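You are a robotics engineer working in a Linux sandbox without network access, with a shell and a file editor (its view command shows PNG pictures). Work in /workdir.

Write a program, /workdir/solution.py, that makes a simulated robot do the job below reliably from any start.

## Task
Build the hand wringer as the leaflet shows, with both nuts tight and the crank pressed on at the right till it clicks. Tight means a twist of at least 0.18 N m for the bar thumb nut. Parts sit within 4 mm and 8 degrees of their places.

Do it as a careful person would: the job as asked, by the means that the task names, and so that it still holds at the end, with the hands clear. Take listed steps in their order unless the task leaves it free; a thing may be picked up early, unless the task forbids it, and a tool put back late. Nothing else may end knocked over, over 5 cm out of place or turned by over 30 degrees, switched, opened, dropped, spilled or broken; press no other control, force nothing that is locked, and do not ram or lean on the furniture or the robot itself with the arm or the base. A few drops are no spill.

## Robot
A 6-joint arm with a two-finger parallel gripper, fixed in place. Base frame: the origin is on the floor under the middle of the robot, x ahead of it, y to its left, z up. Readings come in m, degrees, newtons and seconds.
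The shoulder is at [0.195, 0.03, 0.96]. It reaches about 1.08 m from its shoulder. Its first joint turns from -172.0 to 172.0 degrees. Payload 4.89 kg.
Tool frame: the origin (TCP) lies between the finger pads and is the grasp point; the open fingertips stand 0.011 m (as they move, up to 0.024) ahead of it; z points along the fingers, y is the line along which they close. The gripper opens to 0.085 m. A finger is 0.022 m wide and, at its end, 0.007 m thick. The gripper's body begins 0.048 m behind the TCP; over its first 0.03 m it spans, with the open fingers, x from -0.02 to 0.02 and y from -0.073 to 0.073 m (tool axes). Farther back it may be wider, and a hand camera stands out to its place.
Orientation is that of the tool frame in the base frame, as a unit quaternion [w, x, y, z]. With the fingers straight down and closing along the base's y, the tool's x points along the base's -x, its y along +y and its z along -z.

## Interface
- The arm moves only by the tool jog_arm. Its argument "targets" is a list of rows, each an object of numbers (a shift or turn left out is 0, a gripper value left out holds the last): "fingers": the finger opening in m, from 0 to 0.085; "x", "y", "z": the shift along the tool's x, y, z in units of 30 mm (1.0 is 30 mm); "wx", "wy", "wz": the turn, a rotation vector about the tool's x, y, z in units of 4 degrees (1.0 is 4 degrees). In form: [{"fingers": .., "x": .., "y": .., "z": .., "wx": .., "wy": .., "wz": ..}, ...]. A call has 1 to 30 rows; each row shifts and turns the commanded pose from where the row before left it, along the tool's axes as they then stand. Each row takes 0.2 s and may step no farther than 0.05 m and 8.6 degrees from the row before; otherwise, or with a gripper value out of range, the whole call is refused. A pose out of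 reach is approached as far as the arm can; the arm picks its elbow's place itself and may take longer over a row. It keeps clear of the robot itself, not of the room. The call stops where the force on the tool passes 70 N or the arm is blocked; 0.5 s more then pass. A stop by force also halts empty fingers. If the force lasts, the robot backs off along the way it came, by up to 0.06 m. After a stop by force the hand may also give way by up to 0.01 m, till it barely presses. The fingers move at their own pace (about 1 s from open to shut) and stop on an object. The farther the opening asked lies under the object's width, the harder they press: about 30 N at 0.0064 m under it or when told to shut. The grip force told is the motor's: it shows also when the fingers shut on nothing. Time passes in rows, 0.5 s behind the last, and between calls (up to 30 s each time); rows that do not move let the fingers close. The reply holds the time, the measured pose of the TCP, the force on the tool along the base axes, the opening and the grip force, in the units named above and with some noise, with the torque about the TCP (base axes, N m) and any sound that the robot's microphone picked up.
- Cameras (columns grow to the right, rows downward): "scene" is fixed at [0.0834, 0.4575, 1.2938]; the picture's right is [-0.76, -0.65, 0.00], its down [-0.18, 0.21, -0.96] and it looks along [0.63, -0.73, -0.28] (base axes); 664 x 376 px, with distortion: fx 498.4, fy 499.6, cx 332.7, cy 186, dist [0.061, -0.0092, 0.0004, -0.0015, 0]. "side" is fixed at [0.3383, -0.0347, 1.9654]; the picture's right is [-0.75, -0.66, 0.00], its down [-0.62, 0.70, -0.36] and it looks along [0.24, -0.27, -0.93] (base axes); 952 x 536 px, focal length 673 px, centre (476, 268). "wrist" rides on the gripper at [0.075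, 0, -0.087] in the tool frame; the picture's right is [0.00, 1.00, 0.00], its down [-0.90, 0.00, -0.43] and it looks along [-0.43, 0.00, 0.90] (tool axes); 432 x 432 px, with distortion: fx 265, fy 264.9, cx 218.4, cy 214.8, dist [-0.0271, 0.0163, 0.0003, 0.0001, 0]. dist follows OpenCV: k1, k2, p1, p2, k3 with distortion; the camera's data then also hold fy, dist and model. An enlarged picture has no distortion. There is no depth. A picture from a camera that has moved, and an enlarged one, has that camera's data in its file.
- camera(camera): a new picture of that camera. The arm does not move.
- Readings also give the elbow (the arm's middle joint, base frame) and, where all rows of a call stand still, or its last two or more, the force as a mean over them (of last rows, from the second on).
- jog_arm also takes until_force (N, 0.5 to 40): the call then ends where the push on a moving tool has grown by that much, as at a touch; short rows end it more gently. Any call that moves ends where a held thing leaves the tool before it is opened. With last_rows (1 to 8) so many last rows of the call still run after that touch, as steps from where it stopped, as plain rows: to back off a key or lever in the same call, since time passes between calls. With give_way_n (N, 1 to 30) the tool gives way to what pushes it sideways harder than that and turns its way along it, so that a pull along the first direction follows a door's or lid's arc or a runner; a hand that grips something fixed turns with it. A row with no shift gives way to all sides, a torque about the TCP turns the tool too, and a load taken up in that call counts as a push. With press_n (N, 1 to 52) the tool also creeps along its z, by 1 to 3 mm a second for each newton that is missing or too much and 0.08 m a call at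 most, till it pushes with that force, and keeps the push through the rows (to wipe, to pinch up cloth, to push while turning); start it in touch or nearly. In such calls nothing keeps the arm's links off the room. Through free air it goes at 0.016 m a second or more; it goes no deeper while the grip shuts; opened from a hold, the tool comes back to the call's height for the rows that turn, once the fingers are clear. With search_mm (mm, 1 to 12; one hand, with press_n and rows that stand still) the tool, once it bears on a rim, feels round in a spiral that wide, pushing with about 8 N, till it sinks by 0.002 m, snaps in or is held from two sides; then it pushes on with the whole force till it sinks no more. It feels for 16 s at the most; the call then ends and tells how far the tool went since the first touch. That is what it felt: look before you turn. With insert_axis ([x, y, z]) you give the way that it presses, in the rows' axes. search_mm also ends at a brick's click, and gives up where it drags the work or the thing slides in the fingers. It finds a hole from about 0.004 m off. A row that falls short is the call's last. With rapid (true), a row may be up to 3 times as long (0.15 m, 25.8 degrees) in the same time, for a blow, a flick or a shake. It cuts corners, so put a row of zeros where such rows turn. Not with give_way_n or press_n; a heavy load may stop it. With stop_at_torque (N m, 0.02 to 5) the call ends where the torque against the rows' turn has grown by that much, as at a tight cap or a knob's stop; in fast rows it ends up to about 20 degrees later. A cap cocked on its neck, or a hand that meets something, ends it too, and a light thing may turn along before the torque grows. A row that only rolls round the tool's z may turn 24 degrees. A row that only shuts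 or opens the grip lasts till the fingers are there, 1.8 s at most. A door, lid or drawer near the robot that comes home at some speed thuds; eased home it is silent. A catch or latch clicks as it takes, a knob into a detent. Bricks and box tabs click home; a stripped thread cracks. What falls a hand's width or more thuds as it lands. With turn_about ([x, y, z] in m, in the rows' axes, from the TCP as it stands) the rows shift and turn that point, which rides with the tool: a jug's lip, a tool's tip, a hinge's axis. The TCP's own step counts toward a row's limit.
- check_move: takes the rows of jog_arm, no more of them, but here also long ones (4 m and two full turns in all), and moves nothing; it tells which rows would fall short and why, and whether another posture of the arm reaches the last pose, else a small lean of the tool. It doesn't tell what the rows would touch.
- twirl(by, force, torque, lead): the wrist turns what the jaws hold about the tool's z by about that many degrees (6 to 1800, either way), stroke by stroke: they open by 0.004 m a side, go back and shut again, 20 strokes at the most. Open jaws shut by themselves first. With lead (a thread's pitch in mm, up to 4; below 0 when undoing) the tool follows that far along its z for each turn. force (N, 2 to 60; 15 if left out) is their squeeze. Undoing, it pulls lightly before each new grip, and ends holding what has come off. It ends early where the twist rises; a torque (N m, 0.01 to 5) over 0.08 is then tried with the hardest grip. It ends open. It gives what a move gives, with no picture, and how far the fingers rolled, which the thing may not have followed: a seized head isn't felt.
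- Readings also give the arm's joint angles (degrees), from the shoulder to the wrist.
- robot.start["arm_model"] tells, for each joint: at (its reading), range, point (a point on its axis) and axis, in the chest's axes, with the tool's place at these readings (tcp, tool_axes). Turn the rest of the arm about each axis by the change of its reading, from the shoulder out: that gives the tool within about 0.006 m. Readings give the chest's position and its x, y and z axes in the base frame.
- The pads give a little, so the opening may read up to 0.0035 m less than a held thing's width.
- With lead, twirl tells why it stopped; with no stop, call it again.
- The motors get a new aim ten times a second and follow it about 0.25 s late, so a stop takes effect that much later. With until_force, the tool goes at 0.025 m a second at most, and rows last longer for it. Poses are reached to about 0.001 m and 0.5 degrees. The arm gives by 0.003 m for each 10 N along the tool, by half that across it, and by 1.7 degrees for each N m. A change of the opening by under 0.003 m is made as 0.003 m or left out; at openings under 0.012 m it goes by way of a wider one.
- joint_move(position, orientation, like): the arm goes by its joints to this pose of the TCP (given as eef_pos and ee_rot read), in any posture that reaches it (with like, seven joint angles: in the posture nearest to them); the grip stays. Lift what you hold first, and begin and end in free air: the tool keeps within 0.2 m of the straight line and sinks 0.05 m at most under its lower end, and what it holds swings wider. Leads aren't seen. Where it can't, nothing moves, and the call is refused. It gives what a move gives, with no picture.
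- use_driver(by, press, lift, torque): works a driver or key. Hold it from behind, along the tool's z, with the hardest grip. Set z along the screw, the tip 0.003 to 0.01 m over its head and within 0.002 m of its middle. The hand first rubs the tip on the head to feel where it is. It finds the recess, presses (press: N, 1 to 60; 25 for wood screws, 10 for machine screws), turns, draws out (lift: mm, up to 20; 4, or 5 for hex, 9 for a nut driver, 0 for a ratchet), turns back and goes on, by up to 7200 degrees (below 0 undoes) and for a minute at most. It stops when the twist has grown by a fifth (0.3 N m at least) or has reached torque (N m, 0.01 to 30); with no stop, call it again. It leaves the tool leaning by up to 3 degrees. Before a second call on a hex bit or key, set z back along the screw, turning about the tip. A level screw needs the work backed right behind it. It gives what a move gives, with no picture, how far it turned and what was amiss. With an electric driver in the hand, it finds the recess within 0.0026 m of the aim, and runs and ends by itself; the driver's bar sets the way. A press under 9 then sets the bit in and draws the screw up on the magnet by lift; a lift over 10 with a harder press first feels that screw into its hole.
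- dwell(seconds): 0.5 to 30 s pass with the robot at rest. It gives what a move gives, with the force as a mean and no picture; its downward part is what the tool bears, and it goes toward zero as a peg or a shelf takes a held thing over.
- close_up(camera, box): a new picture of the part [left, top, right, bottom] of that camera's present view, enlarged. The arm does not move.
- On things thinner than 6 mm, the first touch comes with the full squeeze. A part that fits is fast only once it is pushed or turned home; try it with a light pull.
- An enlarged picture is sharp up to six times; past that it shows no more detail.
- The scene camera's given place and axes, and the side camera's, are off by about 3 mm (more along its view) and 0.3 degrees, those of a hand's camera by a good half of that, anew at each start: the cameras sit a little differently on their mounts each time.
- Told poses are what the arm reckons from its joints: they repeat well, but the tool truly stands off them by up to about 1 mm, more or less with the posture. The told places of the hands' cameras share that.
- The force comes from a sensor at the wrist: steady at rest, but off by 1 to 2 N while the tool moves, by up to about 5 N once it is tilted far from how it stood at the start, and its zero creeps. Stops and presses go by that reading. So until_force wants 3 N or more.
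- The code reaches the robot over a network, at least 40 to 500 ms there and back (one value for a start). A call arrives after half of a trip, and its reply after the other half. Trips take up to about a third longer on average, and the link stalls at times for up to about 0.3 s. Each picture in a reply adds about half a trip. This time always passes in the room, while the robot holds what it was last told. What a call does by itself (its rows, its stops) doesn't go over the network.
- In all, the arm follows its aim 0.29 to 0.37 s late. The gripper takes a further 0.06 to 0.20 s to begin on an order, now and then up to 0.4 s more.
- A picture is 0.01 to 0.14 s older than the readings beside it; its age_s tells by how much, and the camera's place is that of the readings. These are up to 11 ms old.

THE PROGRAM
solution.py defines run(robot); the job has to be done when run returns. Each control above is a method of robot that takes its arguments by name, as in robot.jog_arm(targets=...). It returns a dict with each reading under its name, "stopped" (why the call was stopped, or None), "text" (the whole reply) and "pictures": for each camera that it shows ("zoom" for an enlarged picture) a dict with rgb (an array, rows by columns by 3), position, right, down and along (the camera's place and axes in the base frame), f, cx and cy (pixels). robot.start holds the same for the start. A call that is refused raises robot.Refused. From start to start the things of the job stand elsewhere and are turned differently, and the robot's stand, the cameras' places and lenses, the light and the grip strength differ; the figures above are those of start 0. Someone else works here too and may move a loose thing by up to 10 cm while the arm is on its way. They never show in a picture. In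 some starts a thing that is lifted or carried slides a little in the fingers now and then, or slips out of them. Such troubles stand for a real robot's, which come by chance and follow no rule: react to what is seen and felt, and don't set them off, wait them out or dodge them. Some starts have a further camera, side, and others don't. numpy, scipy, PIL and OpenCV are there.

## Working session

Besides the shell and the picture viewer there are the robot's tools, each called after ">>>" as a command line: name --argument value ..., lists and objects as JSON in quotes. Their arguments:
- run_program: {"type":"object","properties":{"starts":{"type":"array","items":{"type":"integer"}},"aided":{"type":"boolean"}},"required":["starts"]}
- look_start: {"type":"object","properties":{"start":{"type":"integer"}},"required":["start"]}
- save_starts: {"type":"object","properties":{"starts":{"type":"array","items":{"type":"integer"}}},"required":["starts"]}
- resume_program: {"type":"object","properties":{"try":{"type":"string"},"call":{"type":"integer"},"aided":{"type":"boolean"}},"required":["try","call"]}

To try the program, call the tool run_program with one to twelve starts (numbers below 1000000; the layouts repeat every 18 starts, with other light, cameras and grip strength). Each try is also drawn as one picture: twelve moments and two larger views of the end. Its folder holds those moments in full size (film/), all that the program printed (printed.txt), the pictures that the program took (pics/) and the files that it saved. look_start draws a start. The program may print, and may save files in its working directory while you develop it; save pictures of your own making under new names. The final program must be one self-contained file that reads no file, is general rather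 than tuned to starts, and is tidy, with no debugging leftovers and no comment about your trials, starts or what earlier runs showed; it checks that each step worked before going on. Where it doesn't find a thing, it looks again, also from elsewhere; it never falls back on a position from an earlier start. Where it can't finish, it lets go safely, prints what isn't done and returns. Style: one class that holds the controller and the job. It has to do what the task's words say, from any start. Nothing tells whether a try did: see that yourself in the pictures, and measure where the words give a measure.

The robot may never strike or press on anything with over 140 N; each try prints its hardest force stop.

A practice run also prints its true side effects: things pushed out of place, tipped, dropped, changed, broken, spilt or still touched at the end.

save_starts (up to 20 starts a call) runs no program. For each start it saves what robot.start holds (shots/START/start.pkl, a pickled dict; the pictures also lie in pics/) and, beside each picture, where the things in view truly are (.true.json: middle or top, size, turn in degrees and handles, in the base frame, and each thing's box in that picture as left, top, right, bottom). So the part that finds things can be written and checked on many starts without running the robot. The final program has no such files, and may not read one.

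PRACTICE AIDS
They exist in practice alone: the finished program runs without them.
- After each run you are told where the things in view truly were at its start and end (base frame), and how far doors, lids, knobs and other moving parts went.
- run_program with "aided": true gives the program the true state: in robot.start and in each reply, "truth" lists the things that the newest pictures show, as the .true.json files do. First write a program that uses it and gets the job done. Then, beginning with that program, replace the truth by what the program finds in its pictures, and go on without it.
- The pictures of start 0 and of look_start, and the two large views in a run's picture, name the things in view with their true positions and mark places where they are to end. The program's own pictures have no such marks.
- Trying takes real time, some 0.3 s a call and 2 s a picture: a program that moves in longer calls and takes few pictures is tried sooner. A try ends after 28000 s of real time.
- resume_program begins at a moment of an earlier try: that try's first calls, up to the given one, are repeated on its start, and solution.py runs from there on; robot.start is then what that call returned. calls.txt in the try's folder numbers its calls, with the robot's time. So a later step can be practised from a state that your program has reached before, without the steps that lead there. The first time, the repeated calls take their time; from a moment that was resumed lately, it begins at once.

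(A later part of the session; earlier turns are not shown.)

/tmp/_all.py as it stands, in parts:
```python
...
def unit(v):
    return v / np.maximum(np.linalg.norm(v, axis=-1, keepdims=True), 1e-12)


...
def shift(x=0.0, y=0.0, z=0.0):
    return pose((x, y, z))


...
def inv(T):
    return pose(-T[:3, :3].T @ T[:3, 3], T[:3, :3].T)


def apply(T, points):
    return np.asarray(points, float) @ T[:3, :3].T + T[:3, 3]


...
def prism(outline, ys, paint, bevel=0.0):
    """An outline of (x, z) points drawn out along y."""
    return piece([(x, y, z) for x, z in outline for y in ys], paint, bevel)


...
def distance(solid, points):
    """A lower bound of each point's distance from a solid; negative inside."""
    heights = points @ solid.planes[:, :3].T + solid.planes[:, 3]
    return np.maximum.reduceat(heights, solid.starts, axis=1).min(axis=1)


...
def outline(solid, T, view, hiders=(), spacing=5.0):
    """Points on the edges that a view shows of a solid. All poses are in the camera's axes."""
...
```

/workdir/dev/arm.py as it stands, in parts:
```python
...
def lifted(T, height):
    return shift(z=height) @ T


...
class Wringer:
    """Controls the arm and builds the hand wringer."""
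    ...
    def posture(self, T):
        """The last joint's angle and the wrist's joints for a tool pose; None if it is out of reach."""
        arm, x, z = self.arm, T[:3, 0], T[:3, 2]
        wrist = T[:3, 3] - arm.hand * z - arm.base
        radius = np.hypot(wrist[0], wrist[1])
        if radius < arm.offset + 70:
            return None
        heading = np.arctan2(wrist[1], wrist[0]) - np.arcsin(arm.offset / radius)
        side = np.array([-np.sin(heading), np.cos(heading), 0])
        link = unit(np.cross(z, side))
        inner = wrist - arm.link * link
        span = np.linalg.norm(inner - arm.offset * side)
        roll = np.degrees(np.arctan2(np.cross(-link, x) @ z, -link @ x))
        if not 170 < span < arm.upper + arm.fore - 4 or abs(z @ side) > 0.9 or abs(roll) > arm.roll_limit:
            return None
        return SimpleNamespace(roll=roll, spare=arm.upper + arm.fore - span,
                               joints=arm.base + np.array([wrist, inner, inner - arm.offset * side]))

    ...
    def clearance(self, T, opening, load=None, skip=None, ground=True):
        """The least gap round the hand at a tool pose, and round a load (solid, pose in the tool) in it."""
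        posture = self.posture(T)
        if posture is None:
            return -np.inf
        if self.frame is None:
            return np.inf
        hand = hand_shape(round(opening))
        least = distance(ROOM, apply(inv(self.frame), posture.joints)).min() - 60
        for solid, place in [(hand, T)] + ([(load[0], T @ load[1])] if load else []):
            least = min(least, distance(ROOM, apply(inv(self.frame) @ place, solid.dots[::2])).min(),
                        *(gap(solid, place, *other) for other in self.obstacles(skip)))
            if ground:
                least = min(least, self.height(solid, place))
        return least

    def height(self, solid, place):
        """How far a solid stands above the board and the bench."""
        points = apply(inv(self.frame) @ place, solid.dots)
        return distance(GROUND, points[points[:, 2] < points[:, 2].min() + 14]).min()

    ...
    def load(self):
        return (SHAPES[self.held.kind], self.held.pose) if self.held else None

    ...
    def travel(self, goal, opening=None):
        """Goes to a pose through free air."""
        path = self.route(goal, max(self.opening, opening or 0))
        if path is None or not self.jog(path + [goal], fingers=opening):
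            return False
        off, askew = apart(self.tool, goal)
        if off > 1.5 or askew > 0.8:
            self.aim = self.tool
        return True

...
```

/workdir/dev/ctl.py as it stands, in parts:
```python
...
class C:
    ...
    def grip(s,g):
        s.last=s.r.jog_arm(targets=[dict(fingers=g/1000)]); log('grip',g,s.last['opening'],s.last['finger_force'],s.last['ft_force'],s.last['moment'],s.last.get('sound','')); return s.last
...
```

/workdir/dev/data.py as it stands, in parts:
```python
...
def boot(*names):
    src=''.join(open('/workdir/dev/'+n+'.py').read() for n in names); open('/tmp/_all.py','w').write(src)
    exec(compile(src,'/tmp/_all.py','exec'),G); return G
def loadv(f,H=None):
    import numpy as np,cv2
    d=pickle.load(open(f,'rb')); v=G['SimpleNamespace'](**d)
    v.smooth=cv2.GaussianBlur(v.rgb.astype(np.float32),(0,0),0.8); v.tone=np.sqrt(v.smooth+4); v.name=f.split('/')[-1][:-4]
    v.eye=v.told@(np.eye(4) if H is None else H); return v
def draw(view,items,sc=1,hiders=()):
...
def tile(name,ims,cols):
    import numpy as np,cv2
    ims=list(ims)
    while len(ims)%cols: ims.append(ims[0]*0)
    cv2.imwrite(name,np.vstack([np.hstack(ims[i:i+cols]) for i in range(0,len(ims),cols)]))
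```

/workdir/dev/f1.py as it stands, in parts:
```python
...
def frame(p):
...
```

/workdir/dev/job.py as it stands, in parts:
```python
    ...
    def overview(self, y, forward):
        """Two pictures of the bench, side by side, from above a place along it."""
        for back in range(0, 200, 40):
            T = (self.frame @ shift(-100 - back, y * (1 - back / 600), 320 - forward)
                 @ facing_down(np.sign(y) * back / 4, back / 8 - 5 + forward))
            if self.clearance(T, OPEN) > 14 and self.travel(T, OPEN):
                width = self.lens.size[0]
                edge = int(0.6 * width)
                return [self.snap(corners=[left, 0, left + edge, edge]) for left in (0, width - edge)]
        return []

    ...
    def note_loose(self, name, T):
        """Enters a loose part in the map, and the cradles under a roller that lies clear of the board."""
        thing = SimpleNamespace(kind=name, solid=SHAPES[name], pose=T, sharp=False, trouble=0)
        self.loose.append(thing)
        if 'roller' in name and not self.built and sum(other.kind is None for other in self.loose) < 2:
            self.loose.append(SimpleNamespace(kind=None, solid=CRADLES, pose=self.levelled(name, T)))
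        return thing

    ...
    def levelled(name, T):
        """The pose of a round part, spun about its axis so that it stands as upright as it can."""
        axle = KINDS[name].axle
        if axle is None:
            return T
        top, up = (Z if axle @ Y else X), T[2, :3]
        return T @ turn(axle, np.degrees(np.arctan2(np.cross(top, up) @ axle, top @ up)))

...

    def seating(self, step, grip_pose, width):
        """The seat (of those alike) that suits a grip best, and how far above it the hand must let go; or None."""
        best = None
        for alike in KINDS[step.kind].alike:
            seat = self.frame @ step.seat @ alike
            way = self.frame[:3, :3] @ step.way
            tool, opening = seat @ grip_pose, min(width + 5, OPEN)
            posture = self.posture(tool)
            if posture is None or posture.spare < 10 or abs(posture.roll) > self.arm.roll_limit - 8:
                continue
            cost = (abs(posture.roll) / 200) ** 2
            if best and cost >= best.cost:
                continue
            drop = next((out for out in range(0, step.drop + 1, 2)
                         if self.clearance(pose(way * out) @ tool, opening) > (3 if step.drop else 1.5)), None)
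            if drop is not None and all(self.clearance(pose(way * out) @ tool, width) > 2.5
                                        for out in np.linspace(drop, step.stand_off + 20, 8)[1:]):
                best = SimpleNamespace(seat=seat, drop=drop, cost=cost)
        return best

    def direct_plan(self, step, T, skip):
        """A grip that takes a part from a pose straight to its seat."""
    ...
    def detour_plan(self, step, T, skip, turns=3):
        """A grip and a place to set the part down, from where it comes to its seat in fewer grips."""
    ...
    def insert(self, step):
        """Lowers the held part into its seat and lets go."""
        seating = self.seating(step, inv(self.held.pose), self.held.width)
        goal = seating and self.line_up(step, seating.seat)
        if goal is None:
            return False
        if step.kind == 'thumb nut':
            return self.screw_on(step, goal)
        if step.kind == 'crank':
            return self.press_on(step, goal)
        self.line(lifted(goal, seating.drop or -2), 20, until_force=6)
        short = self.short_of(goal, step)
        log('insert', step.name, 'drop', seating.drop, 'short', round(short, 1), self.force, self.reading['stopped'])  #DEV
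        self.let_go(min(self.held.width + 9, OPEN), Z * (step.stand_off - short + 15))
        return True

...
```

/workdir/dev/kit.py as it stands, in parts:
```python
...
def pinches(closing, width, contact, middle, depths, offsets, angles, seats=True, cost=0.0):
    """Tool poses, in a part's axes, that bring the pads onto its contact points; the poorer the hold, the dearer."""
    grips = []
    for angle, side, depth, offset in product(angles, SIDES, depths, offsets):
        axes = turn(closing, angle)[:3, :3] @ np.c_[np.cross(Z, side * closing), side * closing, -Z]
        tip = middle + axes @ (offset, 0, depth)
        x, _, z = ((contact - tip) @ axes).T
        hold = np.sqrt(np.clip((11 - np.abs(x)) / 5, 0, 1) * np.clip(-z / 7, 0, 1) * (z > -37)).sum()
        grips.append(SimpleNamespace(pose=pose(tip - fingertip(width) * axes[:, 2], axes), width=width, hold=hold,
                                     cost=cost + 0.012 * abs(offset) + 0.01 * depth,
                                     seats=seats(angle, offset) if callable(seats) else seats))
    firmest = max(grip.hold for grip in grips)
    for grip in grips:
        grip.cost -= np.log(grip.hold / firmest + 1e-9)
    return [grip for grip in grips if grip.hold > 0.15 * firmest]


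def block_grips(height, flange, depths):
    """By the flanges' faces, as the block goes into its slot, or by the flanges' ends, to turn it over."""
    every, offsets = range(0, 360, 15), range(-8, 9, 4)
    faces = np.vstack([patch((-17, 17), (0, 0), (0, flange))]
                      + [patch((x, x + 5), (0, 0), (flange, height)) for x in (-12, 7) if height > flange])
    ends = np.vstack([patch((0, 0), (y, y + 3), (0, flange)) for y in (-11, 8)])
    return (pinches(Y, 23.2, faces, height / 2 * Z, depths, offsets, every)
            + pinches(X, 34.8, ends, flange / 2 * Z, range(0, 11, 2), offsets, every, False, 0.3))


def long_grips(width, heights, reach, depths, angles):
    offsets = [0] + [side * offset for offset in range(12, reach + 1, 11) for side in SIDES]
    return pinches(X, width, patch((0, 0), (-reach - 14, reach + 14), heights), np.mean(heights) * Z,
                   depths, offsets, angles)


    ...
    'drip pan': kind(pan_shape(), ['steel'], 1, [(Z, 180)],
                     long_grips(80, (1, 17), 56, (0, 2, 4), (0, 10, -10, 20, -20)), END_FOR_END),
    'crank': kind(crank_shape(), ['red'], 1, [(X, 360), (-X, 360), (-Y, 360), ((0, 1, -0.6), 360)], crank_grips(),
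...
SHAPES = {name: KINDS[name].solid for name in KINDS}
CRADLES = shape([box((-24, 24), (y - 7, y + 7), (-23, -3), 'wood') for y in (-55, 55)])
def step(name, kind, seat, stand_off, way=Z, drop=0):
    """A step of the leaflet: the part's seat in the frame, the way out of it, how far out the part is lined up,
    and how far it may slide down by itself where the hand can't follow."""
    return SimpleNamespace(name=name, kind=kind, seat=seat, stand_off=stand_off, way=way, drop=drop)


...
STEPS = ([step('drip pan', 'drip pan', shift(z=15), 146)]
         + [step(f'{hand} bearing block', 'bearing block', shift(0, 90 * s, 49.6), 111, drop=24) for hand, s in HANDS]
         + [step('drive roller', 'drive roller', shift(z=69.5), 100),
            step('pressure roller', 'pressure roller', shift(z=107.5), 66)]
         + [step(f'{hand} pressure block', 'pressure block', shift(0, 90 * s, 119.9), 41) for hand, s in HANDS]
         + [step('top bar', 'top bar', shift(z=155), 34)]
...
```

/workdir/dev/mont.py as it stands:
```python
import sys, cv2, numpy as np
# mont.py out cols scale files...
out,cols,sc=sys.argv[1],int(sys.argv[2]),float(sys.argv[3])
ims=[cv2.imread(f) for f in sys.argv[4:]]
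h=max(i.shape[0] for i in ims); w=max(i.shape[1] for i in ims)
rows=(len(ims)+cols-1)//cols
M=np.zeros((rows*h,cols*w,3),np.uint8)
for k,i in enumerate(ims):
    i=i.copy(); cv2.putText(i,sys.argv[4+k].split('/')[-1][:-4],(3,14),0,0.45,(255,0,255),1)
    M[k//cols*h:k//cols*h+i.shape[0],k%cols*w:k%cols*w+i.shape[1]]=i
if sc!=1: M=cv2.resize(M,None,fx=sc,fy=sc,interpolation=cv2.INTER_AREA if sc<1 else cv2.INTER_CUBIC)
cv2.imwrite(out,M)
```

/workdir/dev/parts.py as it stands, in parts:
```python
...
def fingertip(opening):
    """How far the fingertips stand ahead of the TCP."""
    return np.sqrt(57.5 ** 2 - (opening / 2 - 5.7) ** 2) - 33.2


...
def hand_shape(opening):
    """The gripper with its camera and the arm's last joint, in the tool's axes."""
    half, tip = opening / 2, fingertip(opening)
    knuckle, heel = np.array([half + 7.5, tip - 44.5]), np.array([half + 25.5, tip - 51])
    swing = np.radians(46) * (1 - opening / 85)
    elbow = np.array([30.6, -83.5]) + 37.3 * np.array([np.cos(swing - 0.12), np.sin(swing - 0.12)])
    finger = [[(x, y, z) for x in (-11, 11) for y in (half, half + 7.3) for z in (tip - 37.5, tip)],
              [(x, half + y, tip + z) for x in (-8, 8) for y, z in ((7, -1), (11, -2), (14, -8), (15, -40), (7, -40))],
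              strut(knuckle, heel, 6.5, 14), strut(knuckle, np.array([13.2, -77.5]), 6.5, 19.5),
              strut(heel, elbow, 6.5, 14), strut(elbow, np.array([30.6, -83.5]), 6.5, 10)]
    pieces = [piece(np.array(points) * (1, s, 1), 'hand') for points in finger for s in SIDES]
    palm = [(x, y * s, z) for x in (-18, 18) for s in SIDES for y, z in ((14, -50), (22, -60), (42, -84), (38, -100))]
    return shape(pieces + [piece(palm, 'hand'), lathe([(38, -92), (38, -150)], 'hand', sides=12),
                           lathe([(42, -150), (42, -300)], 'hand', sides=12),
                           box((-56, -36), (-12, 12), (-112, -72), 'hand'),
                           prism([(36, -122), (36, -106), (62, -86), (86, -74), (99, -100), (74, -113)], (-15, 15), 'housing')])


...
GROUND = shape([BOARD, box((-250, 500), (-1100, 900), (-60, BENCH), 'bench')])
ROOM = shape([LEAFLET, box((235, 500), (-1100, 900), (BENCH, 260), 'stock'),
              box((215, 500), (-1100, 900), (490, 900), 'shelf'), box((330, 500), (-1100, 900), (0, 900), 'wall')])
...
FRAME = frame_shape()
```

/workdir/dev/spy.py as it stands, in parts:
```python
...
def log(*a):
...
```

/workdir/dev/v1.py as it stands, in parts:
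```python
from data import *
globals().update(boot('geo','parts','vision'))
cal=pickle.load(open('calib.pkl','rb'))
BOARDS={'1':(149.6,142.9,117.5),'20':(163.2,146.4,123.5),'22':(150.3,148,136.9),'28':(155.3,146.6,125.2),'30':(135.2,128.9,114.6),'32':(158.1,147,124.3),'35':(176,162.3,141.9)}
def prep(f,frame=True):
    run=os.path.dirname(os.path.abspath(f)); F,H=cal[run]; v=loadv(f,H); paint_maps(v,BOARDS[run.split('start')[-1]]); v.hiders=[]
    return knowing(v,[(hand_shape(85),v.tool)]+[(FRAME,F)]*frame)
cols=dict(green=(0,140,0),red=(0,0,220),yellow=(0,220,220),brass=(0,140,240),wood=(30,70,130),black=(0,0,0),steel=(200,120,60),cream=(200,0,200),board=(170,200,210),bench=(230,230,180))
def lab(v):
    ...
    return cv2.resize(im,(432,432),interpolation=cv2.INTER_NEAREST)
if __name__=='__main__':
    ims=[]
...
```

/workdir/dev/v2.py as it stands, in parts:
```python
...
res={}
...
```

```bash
    """The job can't be taken further."""


class Wringer:
''')
s=s.replace("""        self.held = None

""","""        self.held = None
        self.board_colour = np.array([155.0, 146.0, 126.0])
        self.mistakes = []
        self.seatings = {}

""",1)
s=s.replace('''    def snap(self, point=None, size=None):
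        """An enlarged picture of a place, or the whole picture without its distortion."""''','''    def snap(self, point=None, size=None, corners=None):
        """An enlarged picture of a place or between corners, or the whole picture without its distortion."""''')
s=s.replace("corners = [int(round(c)) for c in np.r_[middle - half, middle + half]]","corners = [int(round(c)) for c in corners or np.r_[middle - half, middle + half]]")
s=s.replace("""                self.aim = self.tool
                return False
""","""                if not self.reading['stopped']: log('JOG FAIL', round(off), round(askew), self.reading['text'])  #DEV
                self.aim = self.tool
                return False
""")
open('arm.py','w').write(s)
s=open('parts.py').read()
s=s.replace("FRAME = frame_shape()","WORK_AREA = shape([box((-252, 235), (-660, 520), (-40, 60), 'air')])\nFRAME = frame_shape()")
open('parts.py','w').write(s)
E
cat > spy.py <<'E'


import pickle, time, base64, zlib
CALLS=[0]; SHOT=[0]
def log(*a):
    with open('log.txt','a') as f: print(f'[{CALLS[0]}]',*[x.replace('\n',' | ') if isinstance(x,str) else x for x in a],file=f)
def show(T):
    b=between(np.eye(4),T); return '('+' '.join(f'{v:.1f}' for v in b[:3])+' / '+' '.join(f'{v:.1f}' for v in np.degrees(b[3:]))+')'
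def keep_views(name,views,items):
    for v in views:
        SHOT[0]+=1
        d={k:getattr(v,k) for k in ('rgb','f','centre','size','told','tool','opening','eye')}
        nm={id(s):k for k,s in SHAPES.items()}; nm[id(FRAME)]='frame'; nm[id(CRADLES)]='cradles'
        d['items']=[(nm[id(s)],T) for s,T in items]; d['others']=[(nm[id(s)],T) for s,T in v.hiders if id(s) in nm]; d['board']=W[0].board_colour
        pickle.dump(d,open(f'v{CALLS[0]:03d}_{SHOT[0]}_{name.replace(" ","_")}.pkl','wb'))
W=[None]; STATE=None
def checkpoint(w,step):
    d={k:getattr(w,k) for k in ('frame','built','camera_error','board_colour','mount','aim','arm','lens')}
    d['loose']=[{k:v for k,v in vars(t).items() if k!='solid'} for t in w.loose]
    pickle.dump(d,open(f'state{CALLS[0]}.pkl','wb')); log('=====',step.name,w.reading['time_s'])
def restore(w):
    W[0]=w
    if STATE:
        d=pickle.loads(zlib.decompress(base64.b64decode(STATE)))
        d['loose']=[SimpleNamespace(solid=SHAPES[t['kind']] if t['kind'] else CRADLES,**t) for t in d['loose']]
        vars(w).update(d); w.mounts=[w.mount]*20
class Spy:
    def __init__(s,r):
        s.r=r; s.start=dict(r.start)
        if STATE:
            s.start=dict(pickle.loads(zlib.decompress(base64.b64decode(START)))); s.start['pictures']={'wrist':r.camera(camera='wrist')['pictures']['wrist']}
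            rep=r.dwell(seconds=0.5); s.start.update({k:v for k,v in rep.items() if k!='pictures'})
    def __getattr__(s,n):
        def f(**kw):
            rep=getattr(s.r,n)(**kw); CALLS[0]+=1
            t=rep['text']
            if (rep.get('stopped') and 'until_force' not in kw) or 'sound' in t.lower() or 'heard' in t.lower(): log('!!',n,t[:600])
            return rep
        return f
E
cat > build.sh <<'E'
#!/bin/bash
# build.sh [final | dev | resume RUN_DIR CALL]
cd /workdir/dev
if [ "$1" = final ]; then cat geo.py parts.py kit.py vision.py arm.py job.py | grep -v '#DEV' > ../solution.py
else cat geo.py parts.py kit.py vision.py arm.py job.py spy.py > ../solution.py; fi
if [ "$1" = resume ]; then python - "$2" "$3" >> ../solution.py <<'P'
import sys,pickle,zlib,base64
enc=lambda b: repr(base64.b64encode(zlib.compress(b)).decode())
print('STATE=',enc(open(f'/workdir/runs/{sys.argv[1]}/state{sys.argv[2]}.pkl','rb').read()))
s=pickle.load(open('/workdir/shots/0/start.pkl','rb'))
print('START=',enc(pickle.dumps({k:s[k] for k in('arm_model','chest position')})))
P
fi
python -c "import time;t=time.time();exec(open('/workdir/solution.py').read());print('ok',round(time.time()-t,1),{k:len(v.grips) for k,v in KINDS.items()})"
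E
chmod +x build.sh; ./build.sh
```

```text
ok 1.5 {'pressure roller': 120, 'drive roller': 120, 'top bar': 384, 'drip pan': 254, 'crank': 5536, 'pressure block': 3120, 'bearing block': 3228, 'thumb nut': 3960}
```

```bash
cd /workdir/dev; export OMP_NUM_THREADS=1; python v2.py /tmp/r1.pkl 1,20,22 > /tmp/o1 & python v2.py /tmp/r2.pkl 30,28,32,35 > /tmp/o2; wait; cp /tmp/r1.pkl /tmp/r2.pkl . ; cat /tmp/o1 /tmp/o2 | awk '{if ($NF<0.12) print}'
cat > p1.py <<'E'
from data import *
globals().update(boot('geo','parts','kit','vision','arm','job','spy'))
cal=pickle.load(open('calib.pkl','rb')); res={}
for f in ('r1.pkl','r2.pkl'): res.update(pickle.load(open(f,'rb')))
start=pickle.load(open('../shots/0/start.pkl','rb'))
def desc(w,p):
    T=p.lie@p.grip.pose; tip=apply(p.grip.pose,(0,0,fingertip(p.grip.width)))
    return f"sl{np.degrees(np.arccos(-T[2,2].clip(-1,1))):.0f} c{p.grip.cost:.1f} o{p.opening} tip{tip.round().astype(int).tolist()}".replace(', ',',')
for run in cal:
    if run.split('start')[-1] not in sys.argv[1].split(','): continue
    w=Wringer(SimpleNamespace(start=start)); w.frame=cal[run][0]
    for (r,i),(k,T) in res.items():
        if r==run:
            t=w.note_loose(k,w.levelled(k,lifted(T,-min(0,w.height(SHAPES[k],T)))))
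    print(run)
    for st in STEPS:
        thing=[t for t in w.loose if t.kind==st.kind][0]; out=[]; t0=time.time()
        for n in range(5):
            p=w.direct_plan(st,thing.pose,thing) or w.detour_plan(st,thing.pose,thing)
            if p is None: out.append('NONE'); break
            out.append(desc(w,p))
            if p.target is None:
                s=w.seatings[st.name][id(p.grip)]; out.append(f"drop{s.drop} z{(s.seat@p.grip.pose)[:3,2].round(2)} x{(s.seat@p.grip.pose)[:3,0].round(1)}"); break
            thing.pose=w.levelled(st.kind,p.target); out.append(f"-> {apply(inv(w.frame),p.target[:3,3]).round()} sl{np.degrees(np.arccos(-(p.target@p.grip.pose)[2,2].clip(-1,1))):.0f};")
        if len(sys.argv)>2 or len(out)!=2 or time.time()-t0>3: print('  ',st.name[:12],f'{time.time()-t0:.1f}s',*out,flush=True)
        w.loose.remove(thing); w.built.append(SimpleNamespace(kind=st.kind,pose=w.frame@st.seat))
E
timeout 550 python p1.py 1 all > /tmp/o1 2>&1 & timeout 550 python p1.py 30,22 > /tmp/o2 2>&1; wait; cat /tmp/o1 /tmp/o2
```

```text
/workdir/runs/006_start1
   drip pan 0.2s sl10 c0.6 o85 tip[0,-1,5] drop0 z[ 0.    0.17 -0.98] x[-0.   1.   0.2]
Traceback (most recent call last):
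  File "/workdir/dev/p1.py", line 17, in <module>
    thing=[t for t in w.loose if t.kind==st.kind][0]; out=[]; t0=time.time()
          ~~~~~~~~~~~~~~~~~~~~~~~~~~~~~~~~~~~~~~~^^^
IndexError: list index out of range
/workdir/runs/007_start22
Traceback (most recent call last):
  File "/workdir/dev/p1.py", line 17, in <module>
    thing=[t for t in w.loose if t.kind==st.kind][0]; out=[]; t0=time.time()
          ~~~~~~~~~~~~~~~~~~~~~~~~~~~~~~~~~~~~~~~^^^
IndexError: list index out of rangeTraceback (most recent call last):
  File "/workdir/dev/v2.py", line 12, in <module>
    fits=rough_fit(SHAPES[k],KINDS[k].rests,V,np.r_[P[:2],g],12,(-8,-4,0,4,8)); t1=time.time()-t
                   ^^^^^^
NameError: name 'SHAPES' is not defined
Traceback (most recent call last):
  File "/workdir/dev/v2.py", line 12, in <module>
    fits=rough_fit(SHAPES[k],KINDS[k].rests,V,np.r_[P[:2],g],12,(-8,-4,0,4,8)); t1=time.time()-t
                   ^^^^^^
NameError: name 'SHAPES' is not defined
```

```bash
cd /workdir/dev; export OMP_NUM_THREADS=1; sed -i "s/boot('geo','parts','vision')/boot('geo','parts','kit','vision')/" v1.py; python v2.py r1.pkl 1,20,22 > /tmp/o1 & python v2.py r2.pkl 30,28,32,35 > /tmp/o2; wait; cat /tmp/o1 /tmp/o2 | awk '{if ($NF<0.12) print}'
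timeout 400 python p1.py 1 all > /tmp/o1 2>&1 & timeout 400 python p1.py 30,22 > /tmp/o2 2>&1; wait; cat /tmp/o1 /tmp/o2
```

```text
t1  5 drp pan col=0.74 edg=0.75 d=[-0.2  0.8 -0.4] low=-1.8 up=[0.01 0.   1.  ] tilt=0 margin 0.1
22  4 drp pan col=0.65 edg=0.73 d=[ 0.2 -0.4 -0.6] low=-1.5 up=[ 0.   -0.01  1.  ] tilt=0 margin 0.04
28  4 drp pan col=0.74 edg=0.71 d=[ 0.3  0.1 -1.5] low=-0.8 up=[-0.01  0.    1.  ] tilt=0 margin 0.06
/workdir/runs/006_start1
   drip pan 0.2s sl10 c0.6 o85 tip[0,-1,5] drop0 z[ 0.    0.17 -0.98] x[-0.   1.   0.2]
   left bearing 4.6s sl30 c0.4 o37 tip[-10,0,8] drop0 z[ 0.87  0.   -0.5 ] x[-0.5 -0.  -0.9]
   right bearin 15.0s sl0 c1.7 o37 tip[8,0,12] drop24 z[ 0. -0. -1.] x[-1. -0. -0.]
   drive roller 0.1s sl0 c0.2 o52 tip[0,0,-7] drop0 z[ 0. -0. -1.] x[-0.  1. -0.]
   pressure rol 0.1s sl0 c0.2 o52 tip[0,0,-7] drop0 z[ 0. -0. -1.] x[-0.  1. -0.]
   left pressur 1.0s sl0 c0.8 o37 tip[8,0,8] drop0 z[ 0. -0. -1.] x[-1. -0. -0.]
   right pressu 1.4s sl15 c0.8 o37 tip[7,0,8] drop0 z[ 0.26 -0.   -0.97] x[-1.  -0.  -0.3]
   top bar 0.2s sl30 c1.1 o30 tip[0,0,18] drop0 z[ 0.   -0.5  -0.87] x[-0.   0.9 -0.5]
   left thumb n 1.7s sl15 c0.3 o40 tip[7,0,-2] -> [-140. -105.    7.] sl15; sl0 c0.2 o40 tip[0,0,-5] drop0 z[ 0. -0. -1.] x[-0.9  0.5 -0. ]
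   right thumb  0.3s sl1 c0.2 o40 tip[0,0,-5] drop0 z[ 0. -0. -1.] x[-0.9  0.5 -0. ]
   crank 4.9s sl44 c1.2 o32 tip[2,-34,-48] -> [-154. -228.    0.] sl45; sl55 c0.5 o38 tip[0,-11,-10] drop0 z[-0.    0.57 -0.82] x[-0.   0.8  0.6]
/workdir/runs/007_start22
   left bearing 11.2s sl45 c1.0 o37 tip[-2,0,10] drop0 z[ 0.71  0.   -0.71] x[0.7 0.  0.7]
   right bearin 16.4s sl45 c0.9 o37 tip[1,0,8] drop0 z[ 0.71  0.   -0.71] x[0.7 0.  0.7]
   right thumb  5.8s sl29 c1.5 o40 tip[-2,0,0] -> [-140.  -70.   13.] sl60; sl30 c0.6 o40 tip[-5,0,4] -> [-140.  -70.    7.] sl60; sl0 c0.2 o40 tip[0,0,-5] drop0 z[-0. -0. -1.] x[-0.5  0.9 -0. ]
   crank 4.5s sl29 c1.1 o32 tip[0,-32,-48] -> [-162. -249.    0.] sl60; sl60 c0.4 o38 tip[0,-11,-5] drop0 z[-0.    0.5  -0.87] x[-0.   0.9  0.5]
/workdir/runs/007_start30
   left bearing 16.3s sl45 c1.0 o37 tip[2,0,10] drop0 z[ 0.7  -0.   -0.71] x[-0.7 -0.  -0.7]
   right bearin 14.5s sl45 c1.0 o37 tip[-2,0,10] drop0 z[ 0.7  -0.   -0.71] x[-0.7 -0.  -0.7]
   left pressur 0.1s NONE
   left thumb n 1.5s sl30 c1.5 o40 tip[-2,0,0] -> [-140.  -70.   13.] sl60; sl30 c0.6 o40 tip[-5,0,4] -> [-140. -350.    7.] sl60; sl0 c0.2 o40 tip[0,0,-5] drop0 z[-0. -0. -1.] x[-0.9  0.5  0. ]
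   crank 6.5s sl5 c0.4 o32 tip[-4,-36,-48] -> [-173. -252.   12.] sl0; sl30 c0.4 o32 tip[-3,-34,-48] -> [-154. -262.   -0.] sl60; sl55 c0.5 o38 tip[0,-11,-10] drop0 z[-0.    0.57 -0.82] x[0.  0.8 0.6]
```

```bash
cd /workdir/dev; export OMP_NUM_THREADS=1; python - <<'E'
s=open('arm.py').read()
s=s.replace("""        return SimpleNamespace(roll=roll, spare=arm.upper + arm.fore - span,
                               joints=arm.base + np.array([wrist, inner, inner - arm.offset * side]))""",
"""        end = inner - arm.offset * side
        along = (span ** 2 + arm.upper ** 2 - arm.fore ** 2) / (2 * span)
        elbow = unit(end) * along + np.cross(unit(end), side) * np.sqrt(max(arm.upper ** 2 - along ** 2, 0))
        joints = [wrist, (wrist + inner) / 2, inner, (inner + end) / 2, *np.linspace(end, elbow, 6)]
        return SimpleNamespace(roll=roll, spare=arm.upper + arm.fore - span, joints=arm.base + np.array(joints))""")
s=s.replace("""        least = distance(ROOM, apply(inv(self.frame), posture.joints)).min() - 60
""","""        joints = apply(inv(self.frame), posture.joints)
        least = min(distance(ROOM, joints).min() - 60, distance(GROUND, joints).min() - 90,
                    distance(FRAME, joints).min() - 75)
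""")
open('arm.py','w').write(s)
s=open('parts.py').read()
s=s.replace("prism([(36, -122), (36, -106), (62, -86), (86, -74), (99, -100), (74, -113)], (-15, 15), 'housing')","prism([(36, -125), (36, -103), (61, -83), (88, -70), (103, -101), (75, -116)], (-18, 18), 'housing')")
open('parts.py','w').write(s)
s=open('kit.py').read()
s=s.replace("cost=cost + 0.012 * abs(offset) + 0.01 * depth","cost=cost + 0.35 * abs(offset) / np.ptp(contact, axis=0).max().clip(12) ** 0.75 + 0.01 * depth")
s=s.replace("""    return (pinches(Y, 23.2, faces, height / 2 * Z, depths, offsets, every)
            + pinches(X, 34.8, ends, flange / 2 * Z, range(0, 11, 2), offsets, every, False, 0.3))""","""    return (pinches(Y, 23.2, faces, height / 2 * Z, depths, offsets, every,
                    lambda angle, offset: min(angle, 360 - angle) <= 45 and abs(offset) <= 4)
            + pinches(X, 34.8, ends, flange / 2 * Z, range(-6, 11, 2), offsets, every, False, 0.3))""")
open('kit.py','w').write(s)
s=open('job.py').read()
s=s.replace("range(0, step.drop + 1, 2)","range(0, step.drop + 1, 4)")
open('job.py','w').write(s)
E
timeout 400 python p1.py 1 all > /tmp/o1 2>&1 & timeout 400 python p1.py 30,22 > /tmp/o2 2>&1; wait; cat /tmp/o1 /tmp/o2; ./build.sh
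```

```text
/workdir/runs/006_start1
   drip pan 0.6s sl0 c0.8 o85 tip[0,23,5] drop0 z[ 0. -0. -1.] x[-0.  1. -0.]
   left bearing 3.9s sl15 c1.0 o37 tip[2,0,10] drop0 z[ 0.71 -0.   -0.71] x[-0.7 -0.  -0.7]
   right bearin 5.9s sl0 c1.8 o37 tip[4,0,12] drop24 z[ 0. -0. -1.] x[-1. -0. -0.]
   drive roller 0.3s sl0 c0.3 o52 tip[0,-12,-7] drop0 z[ 0. -0. -1.] x[-0.  1. -0.]
   pressure rol 0.1s sl0 c0.2 o52 tip[0,0,-7] drop0 z[ 0. -0. -1.] x[-0.  1. -0.]
   left pressur 0.8s sl15 c0.8 o37 tip[0,0,10] drop0 z[-0.26 -0.   -0.97] x[-1.  -0.   0.3]
   right pressu 1.3s sl30 c0.8 o37 tip[4,0,10] drop0 z[ 0.5  -0.   -0.87] x[-0.9 -0.  -0.5]
   top bar 0.2s NONE
   left thumb n 1.6s sl15 c0.4 o40 tip[2,0,-3] -> [-140. -105.    7.] sl15; sl0 c0.2 o40 tip[0,0,-5] drop0 z[ 0. -0. -1.] x[-0.9  0.5 -0. ]
   right thumb  0.3s sl1 c0.2 o40 tip[0,0,-5] drop0 z[ 0. -0. -1.] x[-0.9  0.5 -0. ]
   crank 4.3s sl44 c1.3 o32 tip[2,-34,-48] -> [-162. -249.    0.] sl45; sl55 c0.5 o38 tip[0,-11,-5] drop0 z[-0.    0.57 -0.82] x[-0.   0.8  0.6]
/workdir/runs/007_start22
   left bearing 4.0s sl0 c1.8 o37 tip[-4,0,12] drop24 z[-0. -0. -1.] x[-1. -0.  0.]
   right bearin 6.7s sl45 c0.9 o37 tip[1,0,8] drop0 z[ 0.71  0.   -0.71] x[0.7 0.  0.7]
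   right thumb  4.0s sl14 c1.0 o40 tip[-2,0,3] -> [-140.  -70.    7.] sl15; sl60 c1.4 o40 tip[-5,0,-4] -> [-140.  -70.   13.] sl30; sl30 c0.9 o40 tip[-5,0,4] -> [-140.  -70.    7.] sl60; sl0 c0.2 o40 tip[0,0,-5] drop0 z[-0. -0. -1.] x[-0.5  0.9 -0. ]
   crank 18.0s sl5 c0.4 o32 tip[-6,-39,-48] -> [-169. -263.   12.] sl0; sl45 c0.5 o32 tip[-2,-30,-48] -> [-162. -249.    0.] sl45; sl60 c0.5 o38 tip[0,-11,-5] drop0 z[-0.    0.5  -0.87] x[-0.   0.9  0.5]
/workdir/runs/007_start30
   left bearing 6.6s sl45 c1.0 o37 tip[2,0,10] drop0 z[ 0.7  -0.   -0.71] x[-0.7 -0.  -0.7]
   right bearin 6.8s sl45 c1.0 o37 tip[-2,0,10] drop0 z[ 0.7  -0.   -0.71] x[-0.7 -0.  -0.7]
   left pressur 0.5s sl0 c0.5 o49 tip[0,2,11] -> [-146.  -54.   12.] sl0; sl45 c0.8 o49 tip[0,-1,10] -> [-140.  -70.   -0.] sl45; sl0 c0.7 o37 tip[0,0,8] drop0 z[-0. -0. -1.] x[-1. -0.  0.]
   left thumb n 3.4s sl30 c1.5 o40 tip[-2,0,0] -> [-140.  -70.   13.] sl60; sl30 c1.5 o40 tip[-3,0,5] -> [-140. -350.    7.] sl60; sl0 c0.2 o40 tip[0,0,-5] drop0 z[-0. -0. -1.] x[-0.9  0.5  0. ]
   crank 8.2s sl5 c0.4 o32 tip[-4,-36,-48] -> [-173. -252.   12.] sl0; sl30 c0.4 o32 tip[-3,-34,-48] -> [-154. -262.   -0.] sl60; sl55 c0.5 o38 tip[0,-11,-5] drop0 z[-0.    0.57 -0.82] x[0.  0.8 0.6]
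ok 1.9 {'pressure roller': 120, 'drive roller': 120, 'top bar': 384, 'drip pan': 254, 'crank': 5536, 'pressure block': 3772, 'bearing block': 3764, 'thumb nut': 3960}
```

>>> run_program --starts '[41]'

```text
start 41: the program ran to its end; ended at 80 s after 41 calls; force stops 0; side effects: wringer pan is still touched; picture: runs/008_start41/film.png
truly, at the start (base frame, m): drip pan middle [0.539, -0.444, 0.901], turned 4.0 degrees; bearing block middle [0.35, -0.098, 0.905], turned 122.0 degrees; pressure block middle [0.53, -0.09, 0.909], turned -95.0 degrees; bearing block middle [0.441, -0.132, 0.905], turned 36.0 degrees; pressure block middle [0.6, -0.09, 0.909], turned -5.0 degrees; drive roller middle [0.49, 0.07, 0.915], turned -90.0 degrees; pressure roller middle [0.49, -0.01, 0.915], turned -90.0 degrees; top bar middle [0.444, -0.679, 0.905], turned -167.0 degrees; bar thumb nut middle [0.474, -0.542, 0.899], turned -89.0 degrees; bar thumb nut middle [0.631, -0.596, 0.899], turned 29.0 degrees; wringer crank middle [0.382, -0.494, 0.903], turned 17.0 degrees; hand wringer leaflet middle [0.75, -0.07, 1.013], turned -90.0 degrees
truly, at the end (base frame, m): drip pan middle [0.539, -0.444, 0.935], turned 4.0 degrees; bearing block middle [0.35, -0.098, 0.905], turned 122.0 degrees; pressure block middle [0.53, -0.09, 0.909], turned -95.0 degrees; bearing block middle [0.441, -0.132, 0.905], turned 36.0 degrees; pressure block middle [0.6, -0.09, 0.909], turned -5.0 degrees; drive roller middle [0.49, 0.07, 0.915], turned -90.0 degrees; pressure roller middle [0.49, -0.01, 0.915], turned -90.0 degrees; top bar middle [0.444, -0.679, 0.905], turned -167.0 degrees; bar thumb nut middle [0.474, -0.542, 0.899], turned -89.0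 degrees; bar thumb nut middle [0.631, -0.596, 0.899], turned 29.0 degrees; wringer crank middle [0.382, -0.494, 0.903], turned 17.0 degrees; hand wringer work board middle [0.49, -0.28, 0.896], turned -90.0 degrees; wringer frame middle [0.55, -0.25, 0.98], turned -90.0 degrees; counter zero key middle [0.892, -0.488, 0.913], slid to -0.0 (shut 0.0, open 0.003); token counter switch middle [0.885, -0.523, 0.909], turned to -0.0 degrees (shut 0.0, open 40.0); ink pad middle [0.928, -0.288, 0.888], turned -90.0 degrees
truly, parts that move: token counter switch turns from 0 (shut) to 40 (open) degrees: -0 at the start, -0 to -0 on the way, -0 at the end; counter zero key slides from 0 (shut) to 3 (open) mm: -0 at the start, -0 to -0 on the way, -0 at the end; token counter weighing pan slides from -2 (shut) to 24 (open) mm: 0 at the start, 0 to 0 on the way, 0 at the end
Not done: stuck
```

```bash
cd /workdir; cut -c1-330 runs/008_start41/log.txt
```

```text
[4] frame rough [ 550.7 -248.5  888.6] 0.86
[14] frame [ 549.6 -250.6  892. ] 0.86 5 (-1.3 0.8 -2.6 / -0.0 -0.1 -0.0)
[26]   survey pressure roller 0.8 (-59.9 241.4 19.0 / -0.0 -0.1 90.0)
[26]   survey drive roller 0.57 (-61.1 320.3 23.0 / -0.0 -0.1 90.0)
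[26]   survey top bar 0.81 (-103.9 -428.7 12.8 / -0.0 -0.1 105.0)
[26]   survey drip pan 0.7 (-5.6 -193.8 6.0 / -0.0 -0.1 97.5)
[26]   survey crank 0.69 (-169.5 -244.4 12.0 / 15.7 -89.1 15.6)
[26]   survey pressure block 0.64 (50.5 160.9 16.9 / 0.0 -0.1 80.0)
[26]   survey pressure block 0.55 (-19.7 160.6 16.9 / 0.1 -0.1 -0.0)
[26]   survey bearing block 0.84 (-109.3 118.4 17.4 / -0.0 -0.1 120.0)
[26]   survey bearing block 0.75 (-198.9 152.2 17.4 / 0.0 -0.1 40.0)
[26]   survey thumb nut 0.74 (-75.1 -292.0 10.8 / -179.9 0.1 -0.1)
[26] ===== drip pan 41.5
[32] measure drip pan 3 0.72 0.68 (-11.2 -194.1 -0.8 / -0.0 -0.2 94.3) -1.1
[32] plan False 62.9
[34] last look 0.59 476 (-0.3 -0.5 -0.4 / 0.4 0.4 0.0) grip (0.0 -23.0 17.9 / 127.3 127.3 0.0) 85
[37] gripped 80.0 [-0.3  1.1  0.5]
[41] held 0.67 707 (-0.2 -0.7 0.7 / 0.3 0.0 0.1) 80.0
```

```bash
cd /workdir/dev; export OMP_NUM_THREADS=1; python - <<'E'
s=open('job.py').read()
s=s.replace("def seating(self, step, grip_pose, width):","def seating(self, step, grip_pose, width, margin=2.0):")
s=s.replace("""opening) > (3 if step.drop else 1.5)), None)""","""opening) > (3 if step.drop else margin)), None)""")
s=s.replace("""@ tool, width) > 2.5
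""","""@ tool, width) > margin + 0.5
""")
s=s.replace("seating = self.seating(step, inv(self.held.pose), self.held.width)","seating = self.seating(step, inv(self.held.pose), self.held.width, 0.3)\n        if not seating: log('no seating')  #DEV")
s=s.replace("or abs(posture.roll) > self.arm.roll_limit - 8:\n                continue","or abs(posture.roll) > self.arm.roll_limit - 4 * margin:\n                continue").replace("if posture is None or posture.spare < 10 or abs(posture.roll) > self.arm.roll_limit - 4","if posture is None or posture.spare < 5 * margin or abs(posture.roll) > self.arm.roll_limit - 4")
open('job.py','w').write(s)
s=open('arm.py').read()
s=s.replace("""        if path is None or not self.jog""","""        if path is None: log('NO ROUTE', show(inv(self.frame) @ self.aim), show(inv(self.frame) @ goal), [round(self.clearance(T, max(self.opening, opening or 0), self.load), 1) for T in (self.aim, goal)])  #DEV
        if path is None or not self.jog""")
open('arm.py','w').write(s)
s=open('kit.py').read()
s=s.replace("long_grips(80, (1, 17), 56, (0, 2, 4)","long_grips(80, (1, 17), 56, (-1, 1, 3)")
open('kit.py','w').write(s)
E
./build.sh resume 008_start41 26; ls ../runs/008_start41/pics | head -30 | tr '\n' ' '; python mont.py ../my/a.png 4 0.7 $(ls ../runs/008_start41/pics/*zoom.png | sed -n 8,15p)
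```

```text
ok 2.0 {'pressure roller': 120, 'drive roller': 120, 'top bar': 384, 'drip pan': 242, 'crank': 5536, 'pressure block': 3772, 'bearing block': 3764, 'thumb nut': 3960}
000_scene.json 000_scene.png 000_side.json 000_side.png 000_wrist.json 000_wrist.png 002_zoom.json 002_zoom.png 005_zoom.json 005_zoom.png 007_zoom.json 007_zoom.png 010_zoom.json 010_zoom.png 012_zoom.json 012_zoom.png 015_zoom.json 015_zoom.png 017_zoom.json 017_zoom.png 020_zoom.json 020_zoom.png 021_zoom.json 021_zoom.png 023_zoom.json 023_zoom.png 024_zoom.json 024_zoom.png 027_zoom.json 027_zoom.png 
```

View /workdir/my/a.png

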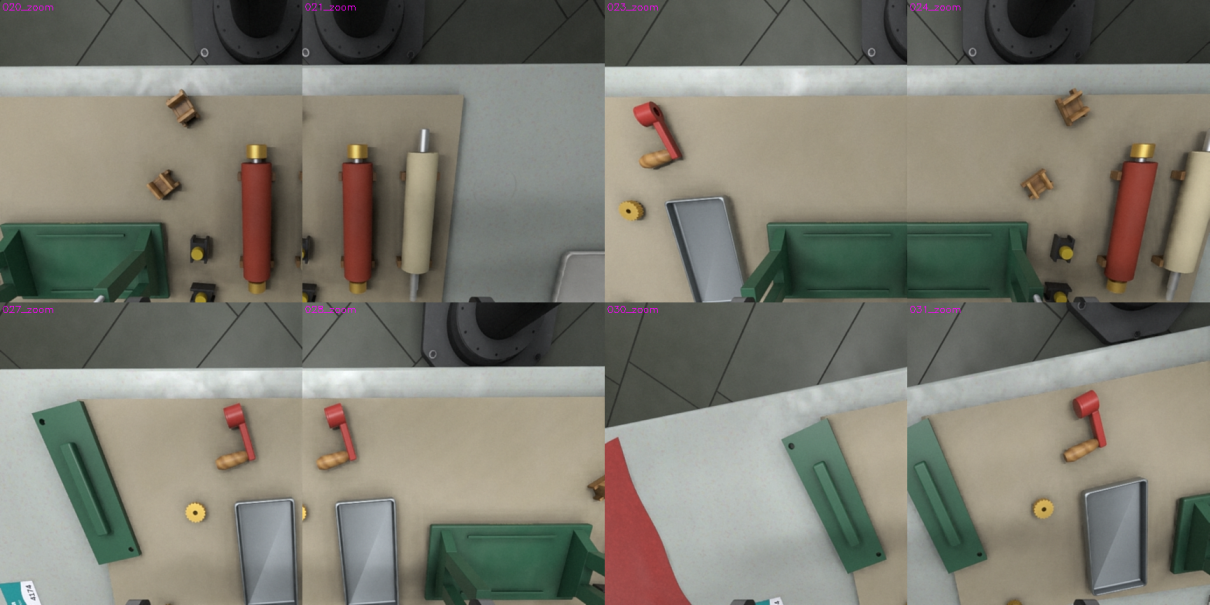

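```bash
cd /workdir/dev; python - <<'E'
s=open('job.py').read()
s=s.replace("shift(-100 - back, y * (1 - back / 600), 320 - forward)","shift(-125 - back + 2 * forward, y * (1 - back / 600), 325)").replace("back / 8 - 5 + forward))","9 + back / 8 + forward / 3))")
open('job.py','w').write(s)
E
./build.sh resume 008_start41 26
```

```text
ok 2.1 {'pressure roller': 120, 'drive roller': 120, 'top bar': 384, 'drip pan': 242, 'crank': 5536, 'pressure block': 3772, 'bearing block': 3764, 'thumb nut': 3960}
```

>>> resume_program --try "008_start41" --call 26

```text
start 41: the program crashed; ended at 129 s after 49 calls; force stops 0; side effects: wringer bearing1 is still touched; picture: runs/009_start41/film.png
truly, at the start (base frame, m): drip pan middle [0.539, -0.444, 0.901], turned 4.0 degrees; bearing block middle [0.35, -0.098, 0.905], turned 122.0 degrees; pressure block middle [0.53, -0.09, 0.909], turned -95.0 degrees; bearing block middle [0.441, -0.132, 0.905], turned 36.0 degrees; pressure block middle [0.6, -0.09, 0.909], turned -5.0 degrees; drive roller middle [0.49, 0.07, 0.915], turned -90.0 degrees; pressure roller middle [0.49, -0.01, 0.915], turned -90.0 degrees; top bar middle [0.444, -0.679, 0.905], turned -167.0 degrees; bar thumb nut middle [0.474, -0.542, 0.899], turned -89.0 degrees; bar thumb nut middle [0.631, -0.596, 0.899], turned 29.0 degrees; wringer crank middle [0.382, -0.494, 0.903], turned 17.0 degrees; hand wringer leaflet middle [0.75, -0.07, 1.013], turned -90.0 degrees
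truly, at the end (base frame, m): drip pan middle [0.545, -0.249, 0.919], turned -91.0 degrees; bearing block middle [0.35, -0.098, 0.905], turned 122.0 degrees; pressure block middle [0.53, -0.09, 0.909], turned -95.0 degrees; bearing block middle [0.441, -0.132, 0.905], turned 37.0 degrees; pressure block middle [0.6, -0.09, 0.909], turned -5.0 degrees; drive roller middle [0.49, 0.07, 0.915], turned -90.0 degrees; pressure roller middle [0.49, -0.01, 0.915], turned -90.0 degrees; top bar middle [0.444, -0.679, 0.905], turned -167.0 degrees; bar thumb nut middle [0.474, -0.542, 0.899], turned -89.0 degrees; bar thumb nut middle [0.631, -0.596, 0.899], turned 29.0 degrees; wringer crank middle [0.382, -0.494, 0.903], turned 17.0 degrees; hand wringer work board middle [0.49, -0.28, 0.896], turned -90.0 degrees; wringer frame middle [0.55, -0.25, 0.98], turned -90.0 degrees; hand wringer leaflet middle [0.75, -0.07, 1.013], turned -90.0 degrees
truly, parts that move: token counter switch turns from 0 (shut) to 40 (open) degrees: -0 at the start, -0 to -0 on the way, -0 at the end; counter zero key slides from 0 (shut) to 3 (open) mm: -0 at the start, -0 to -0 on the way, -0 at the end; token counter weighing pan slides from -2 (shut) to 24 (open) mm: 0 at the start, 0 to 0 on the way, 0 at the end
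Traceback (most recent call last):
  File "solution.py", line 1474, in run
    wringer.build()
    ~~~~~~~~~~~~~^^
  File "solution.py", line 1466, in build
    self.do(step)
    ~~~~~~~^^^^^^
  File "solution.py", line 1448, in do
    if not (plan and self.pick(thing, plan)):
                     ~~~~~~~~~^^^^^^^^^^^^^
  File "solution.py", line 1297, in pick
    self.loose.remove(thing)
    ~~~~~~~~~~~~~~~~~^^^^^^^
ValueError: operands could not be broadcast together with shapes (80,3) (8,3)
```

```bash
cd /workdir; cut -c1-330 runs/009_start41/log.txt; head -4 runs/009_start41/calls.txt; cat > dev/vv.py <<'E'
from data import *
globals().update(boot('geo','parts','kit','vision'))
S=dict(SHAPES,frame=FRAME,cradles=CRADLES)
def reload(f):
    d=pickle.load(open(f,'rb')); v=loadv(f); v.eye=d['eye']; v.items=[(S[k],T) for k,T in d['items']]; v.others=[(S[k],T) for k,T in d['others']]; v.kinds=[k for k,T in d['items']]; return v
if __name__=='__main__':
    cols,sc=int(sys.argv[1]),float(sys.argv[2]); ims=[]
    for f in sys.argv[3:]:
        v=reload(f); hand=[(hand_shape(round(v.opening)),v.tool)]
        im=draw(v,[],sc)
        for i,it in enumerate(v.items):
            hid=hand+[o for o in v.others+v.items if not (o[0] is it[0] and np.linalg.norm(o[1][:3,3]-it[1][:3,3])<8)]
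            l=outline(it[0],inv(v.eye)@it[1],v,[(s,inv(v.eye)@P) for s,P in hid],spacing=3/sc)
            for p in l.pixels:
                q=np.round((p+0.5)*sc-0.5).astype(int); im[q[1]:q[1]+1,q[0]:q[0]+1]=((255,255,0),(255,0,255))[i%2]
        cv2.putText(im,v.name,(2,11),0,0.4,(0,0,255),1); ims.append(im)
    tile('/workdir/my/a.png',ims,cols)
E
cd dev; python vv.py 3 1 $(ls ../runs/009_start41/v*.pkl | tail -4 | head -3)
```

```text
[0] ===== drip pan 44.6
[6] measure drip pan 3 0.72 0.68 (-11.2 -193.9 -0.8 / 0.0 -0.3 94.3) -1.2
[6] plan False 54.3
[8] last look 0.59 476 (-0.6 0.1 -0.2 / 0.0 0.4 0.0) grip (0.0 -23.0 18.9 / 127.3 127.3 0.0) 85
[11] gripped 80.0 [-0.4  1.4  0.2]
[15] held 0.63 822 (-0.2 -1.4 0.5 / 0.2 0.1 0.2) 80.0
[19] held 0.73 816 (-0.2 1.1 -2.7 / -3.4 -0.2 0.0) 80.0
[19] line up 0.0 0 (0.0 0.0 0.0 / 0.0 0.0 0.0) error (0.3 -0.9 2.9 / 3.6 0.1 -0.1) lag (-0.3 -0.1 0.2 / 0.1 -0.2 -0.1)
[22] held 0.68 824 (0.1 0.0 0.3 / 0.2 0.1 -0.1) 80.0
[22] line up 0.0 0 (0.0 0.0 0.0 / 0.0 0.0 0.0) error (0.2 0.0 -0.2 / -0.4 -0.2 0.4) lag (-0.4 -0.4 0.4 / 0.1 -0.0 0.3)
[25] held 0.7 822 (-0.0 0.0 -0.0 / -0.0 0.1 -0.0) 80.0
[25] line up 0.0 0 (0.0 0.0 0.0 / 0.0 0.0 0.0) error (-0.4 -0.3 -0.6 / -0.1 0.1 -0.0) lag (-0.1 -0.1 -0.1 / -0.1 0.1 0.2)
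[28] held 0.7 824 (0.0 -0.1 0.0 / -0.0 0.1 0.0) 80.0
[28] line up 0.0 0 (0.0 0.0 0.0 / 0.0 0.0 0.0) error (0.2 0.0 0.3 / 0.1 -0.1 -0.0) lag (-0.0 -0.3 0.2 / -0.2 0.1 0.2)
[30] insert drip pan drop 0 short 138.0 [ 0.4  0.1 -2.5] stopped in row 2: the force on the tool changed by as much as was asked; the commanded pose now lies on the row's line, as far along as the tool got
[36] inspect drip pan 2 0.48 617 (-1.1 -0.0 0.2 / -0.0 1.1 -0.8)
[36] ===== left bearing block 102.3
[42] measure bearing block 3 0.88 0.93 (-108.9 118.4 0.7 / -0.2 -0.1 126.3) 0.7
[42] plan False 111.8
[44] last look 0.96 205 (0.3 -0.3 -0.4 / 0.0 0.2 0.0) grip (17.7 0.0 31.1 / 166.3 0.0 -68.9) 37
[47] gripped 23.2 [-1.3 -1.2  0.1]
1 2.7 s jog_arm
2 3.1 s close_up
3 5.6 s jog_arm
4 6.0 s close_up
```

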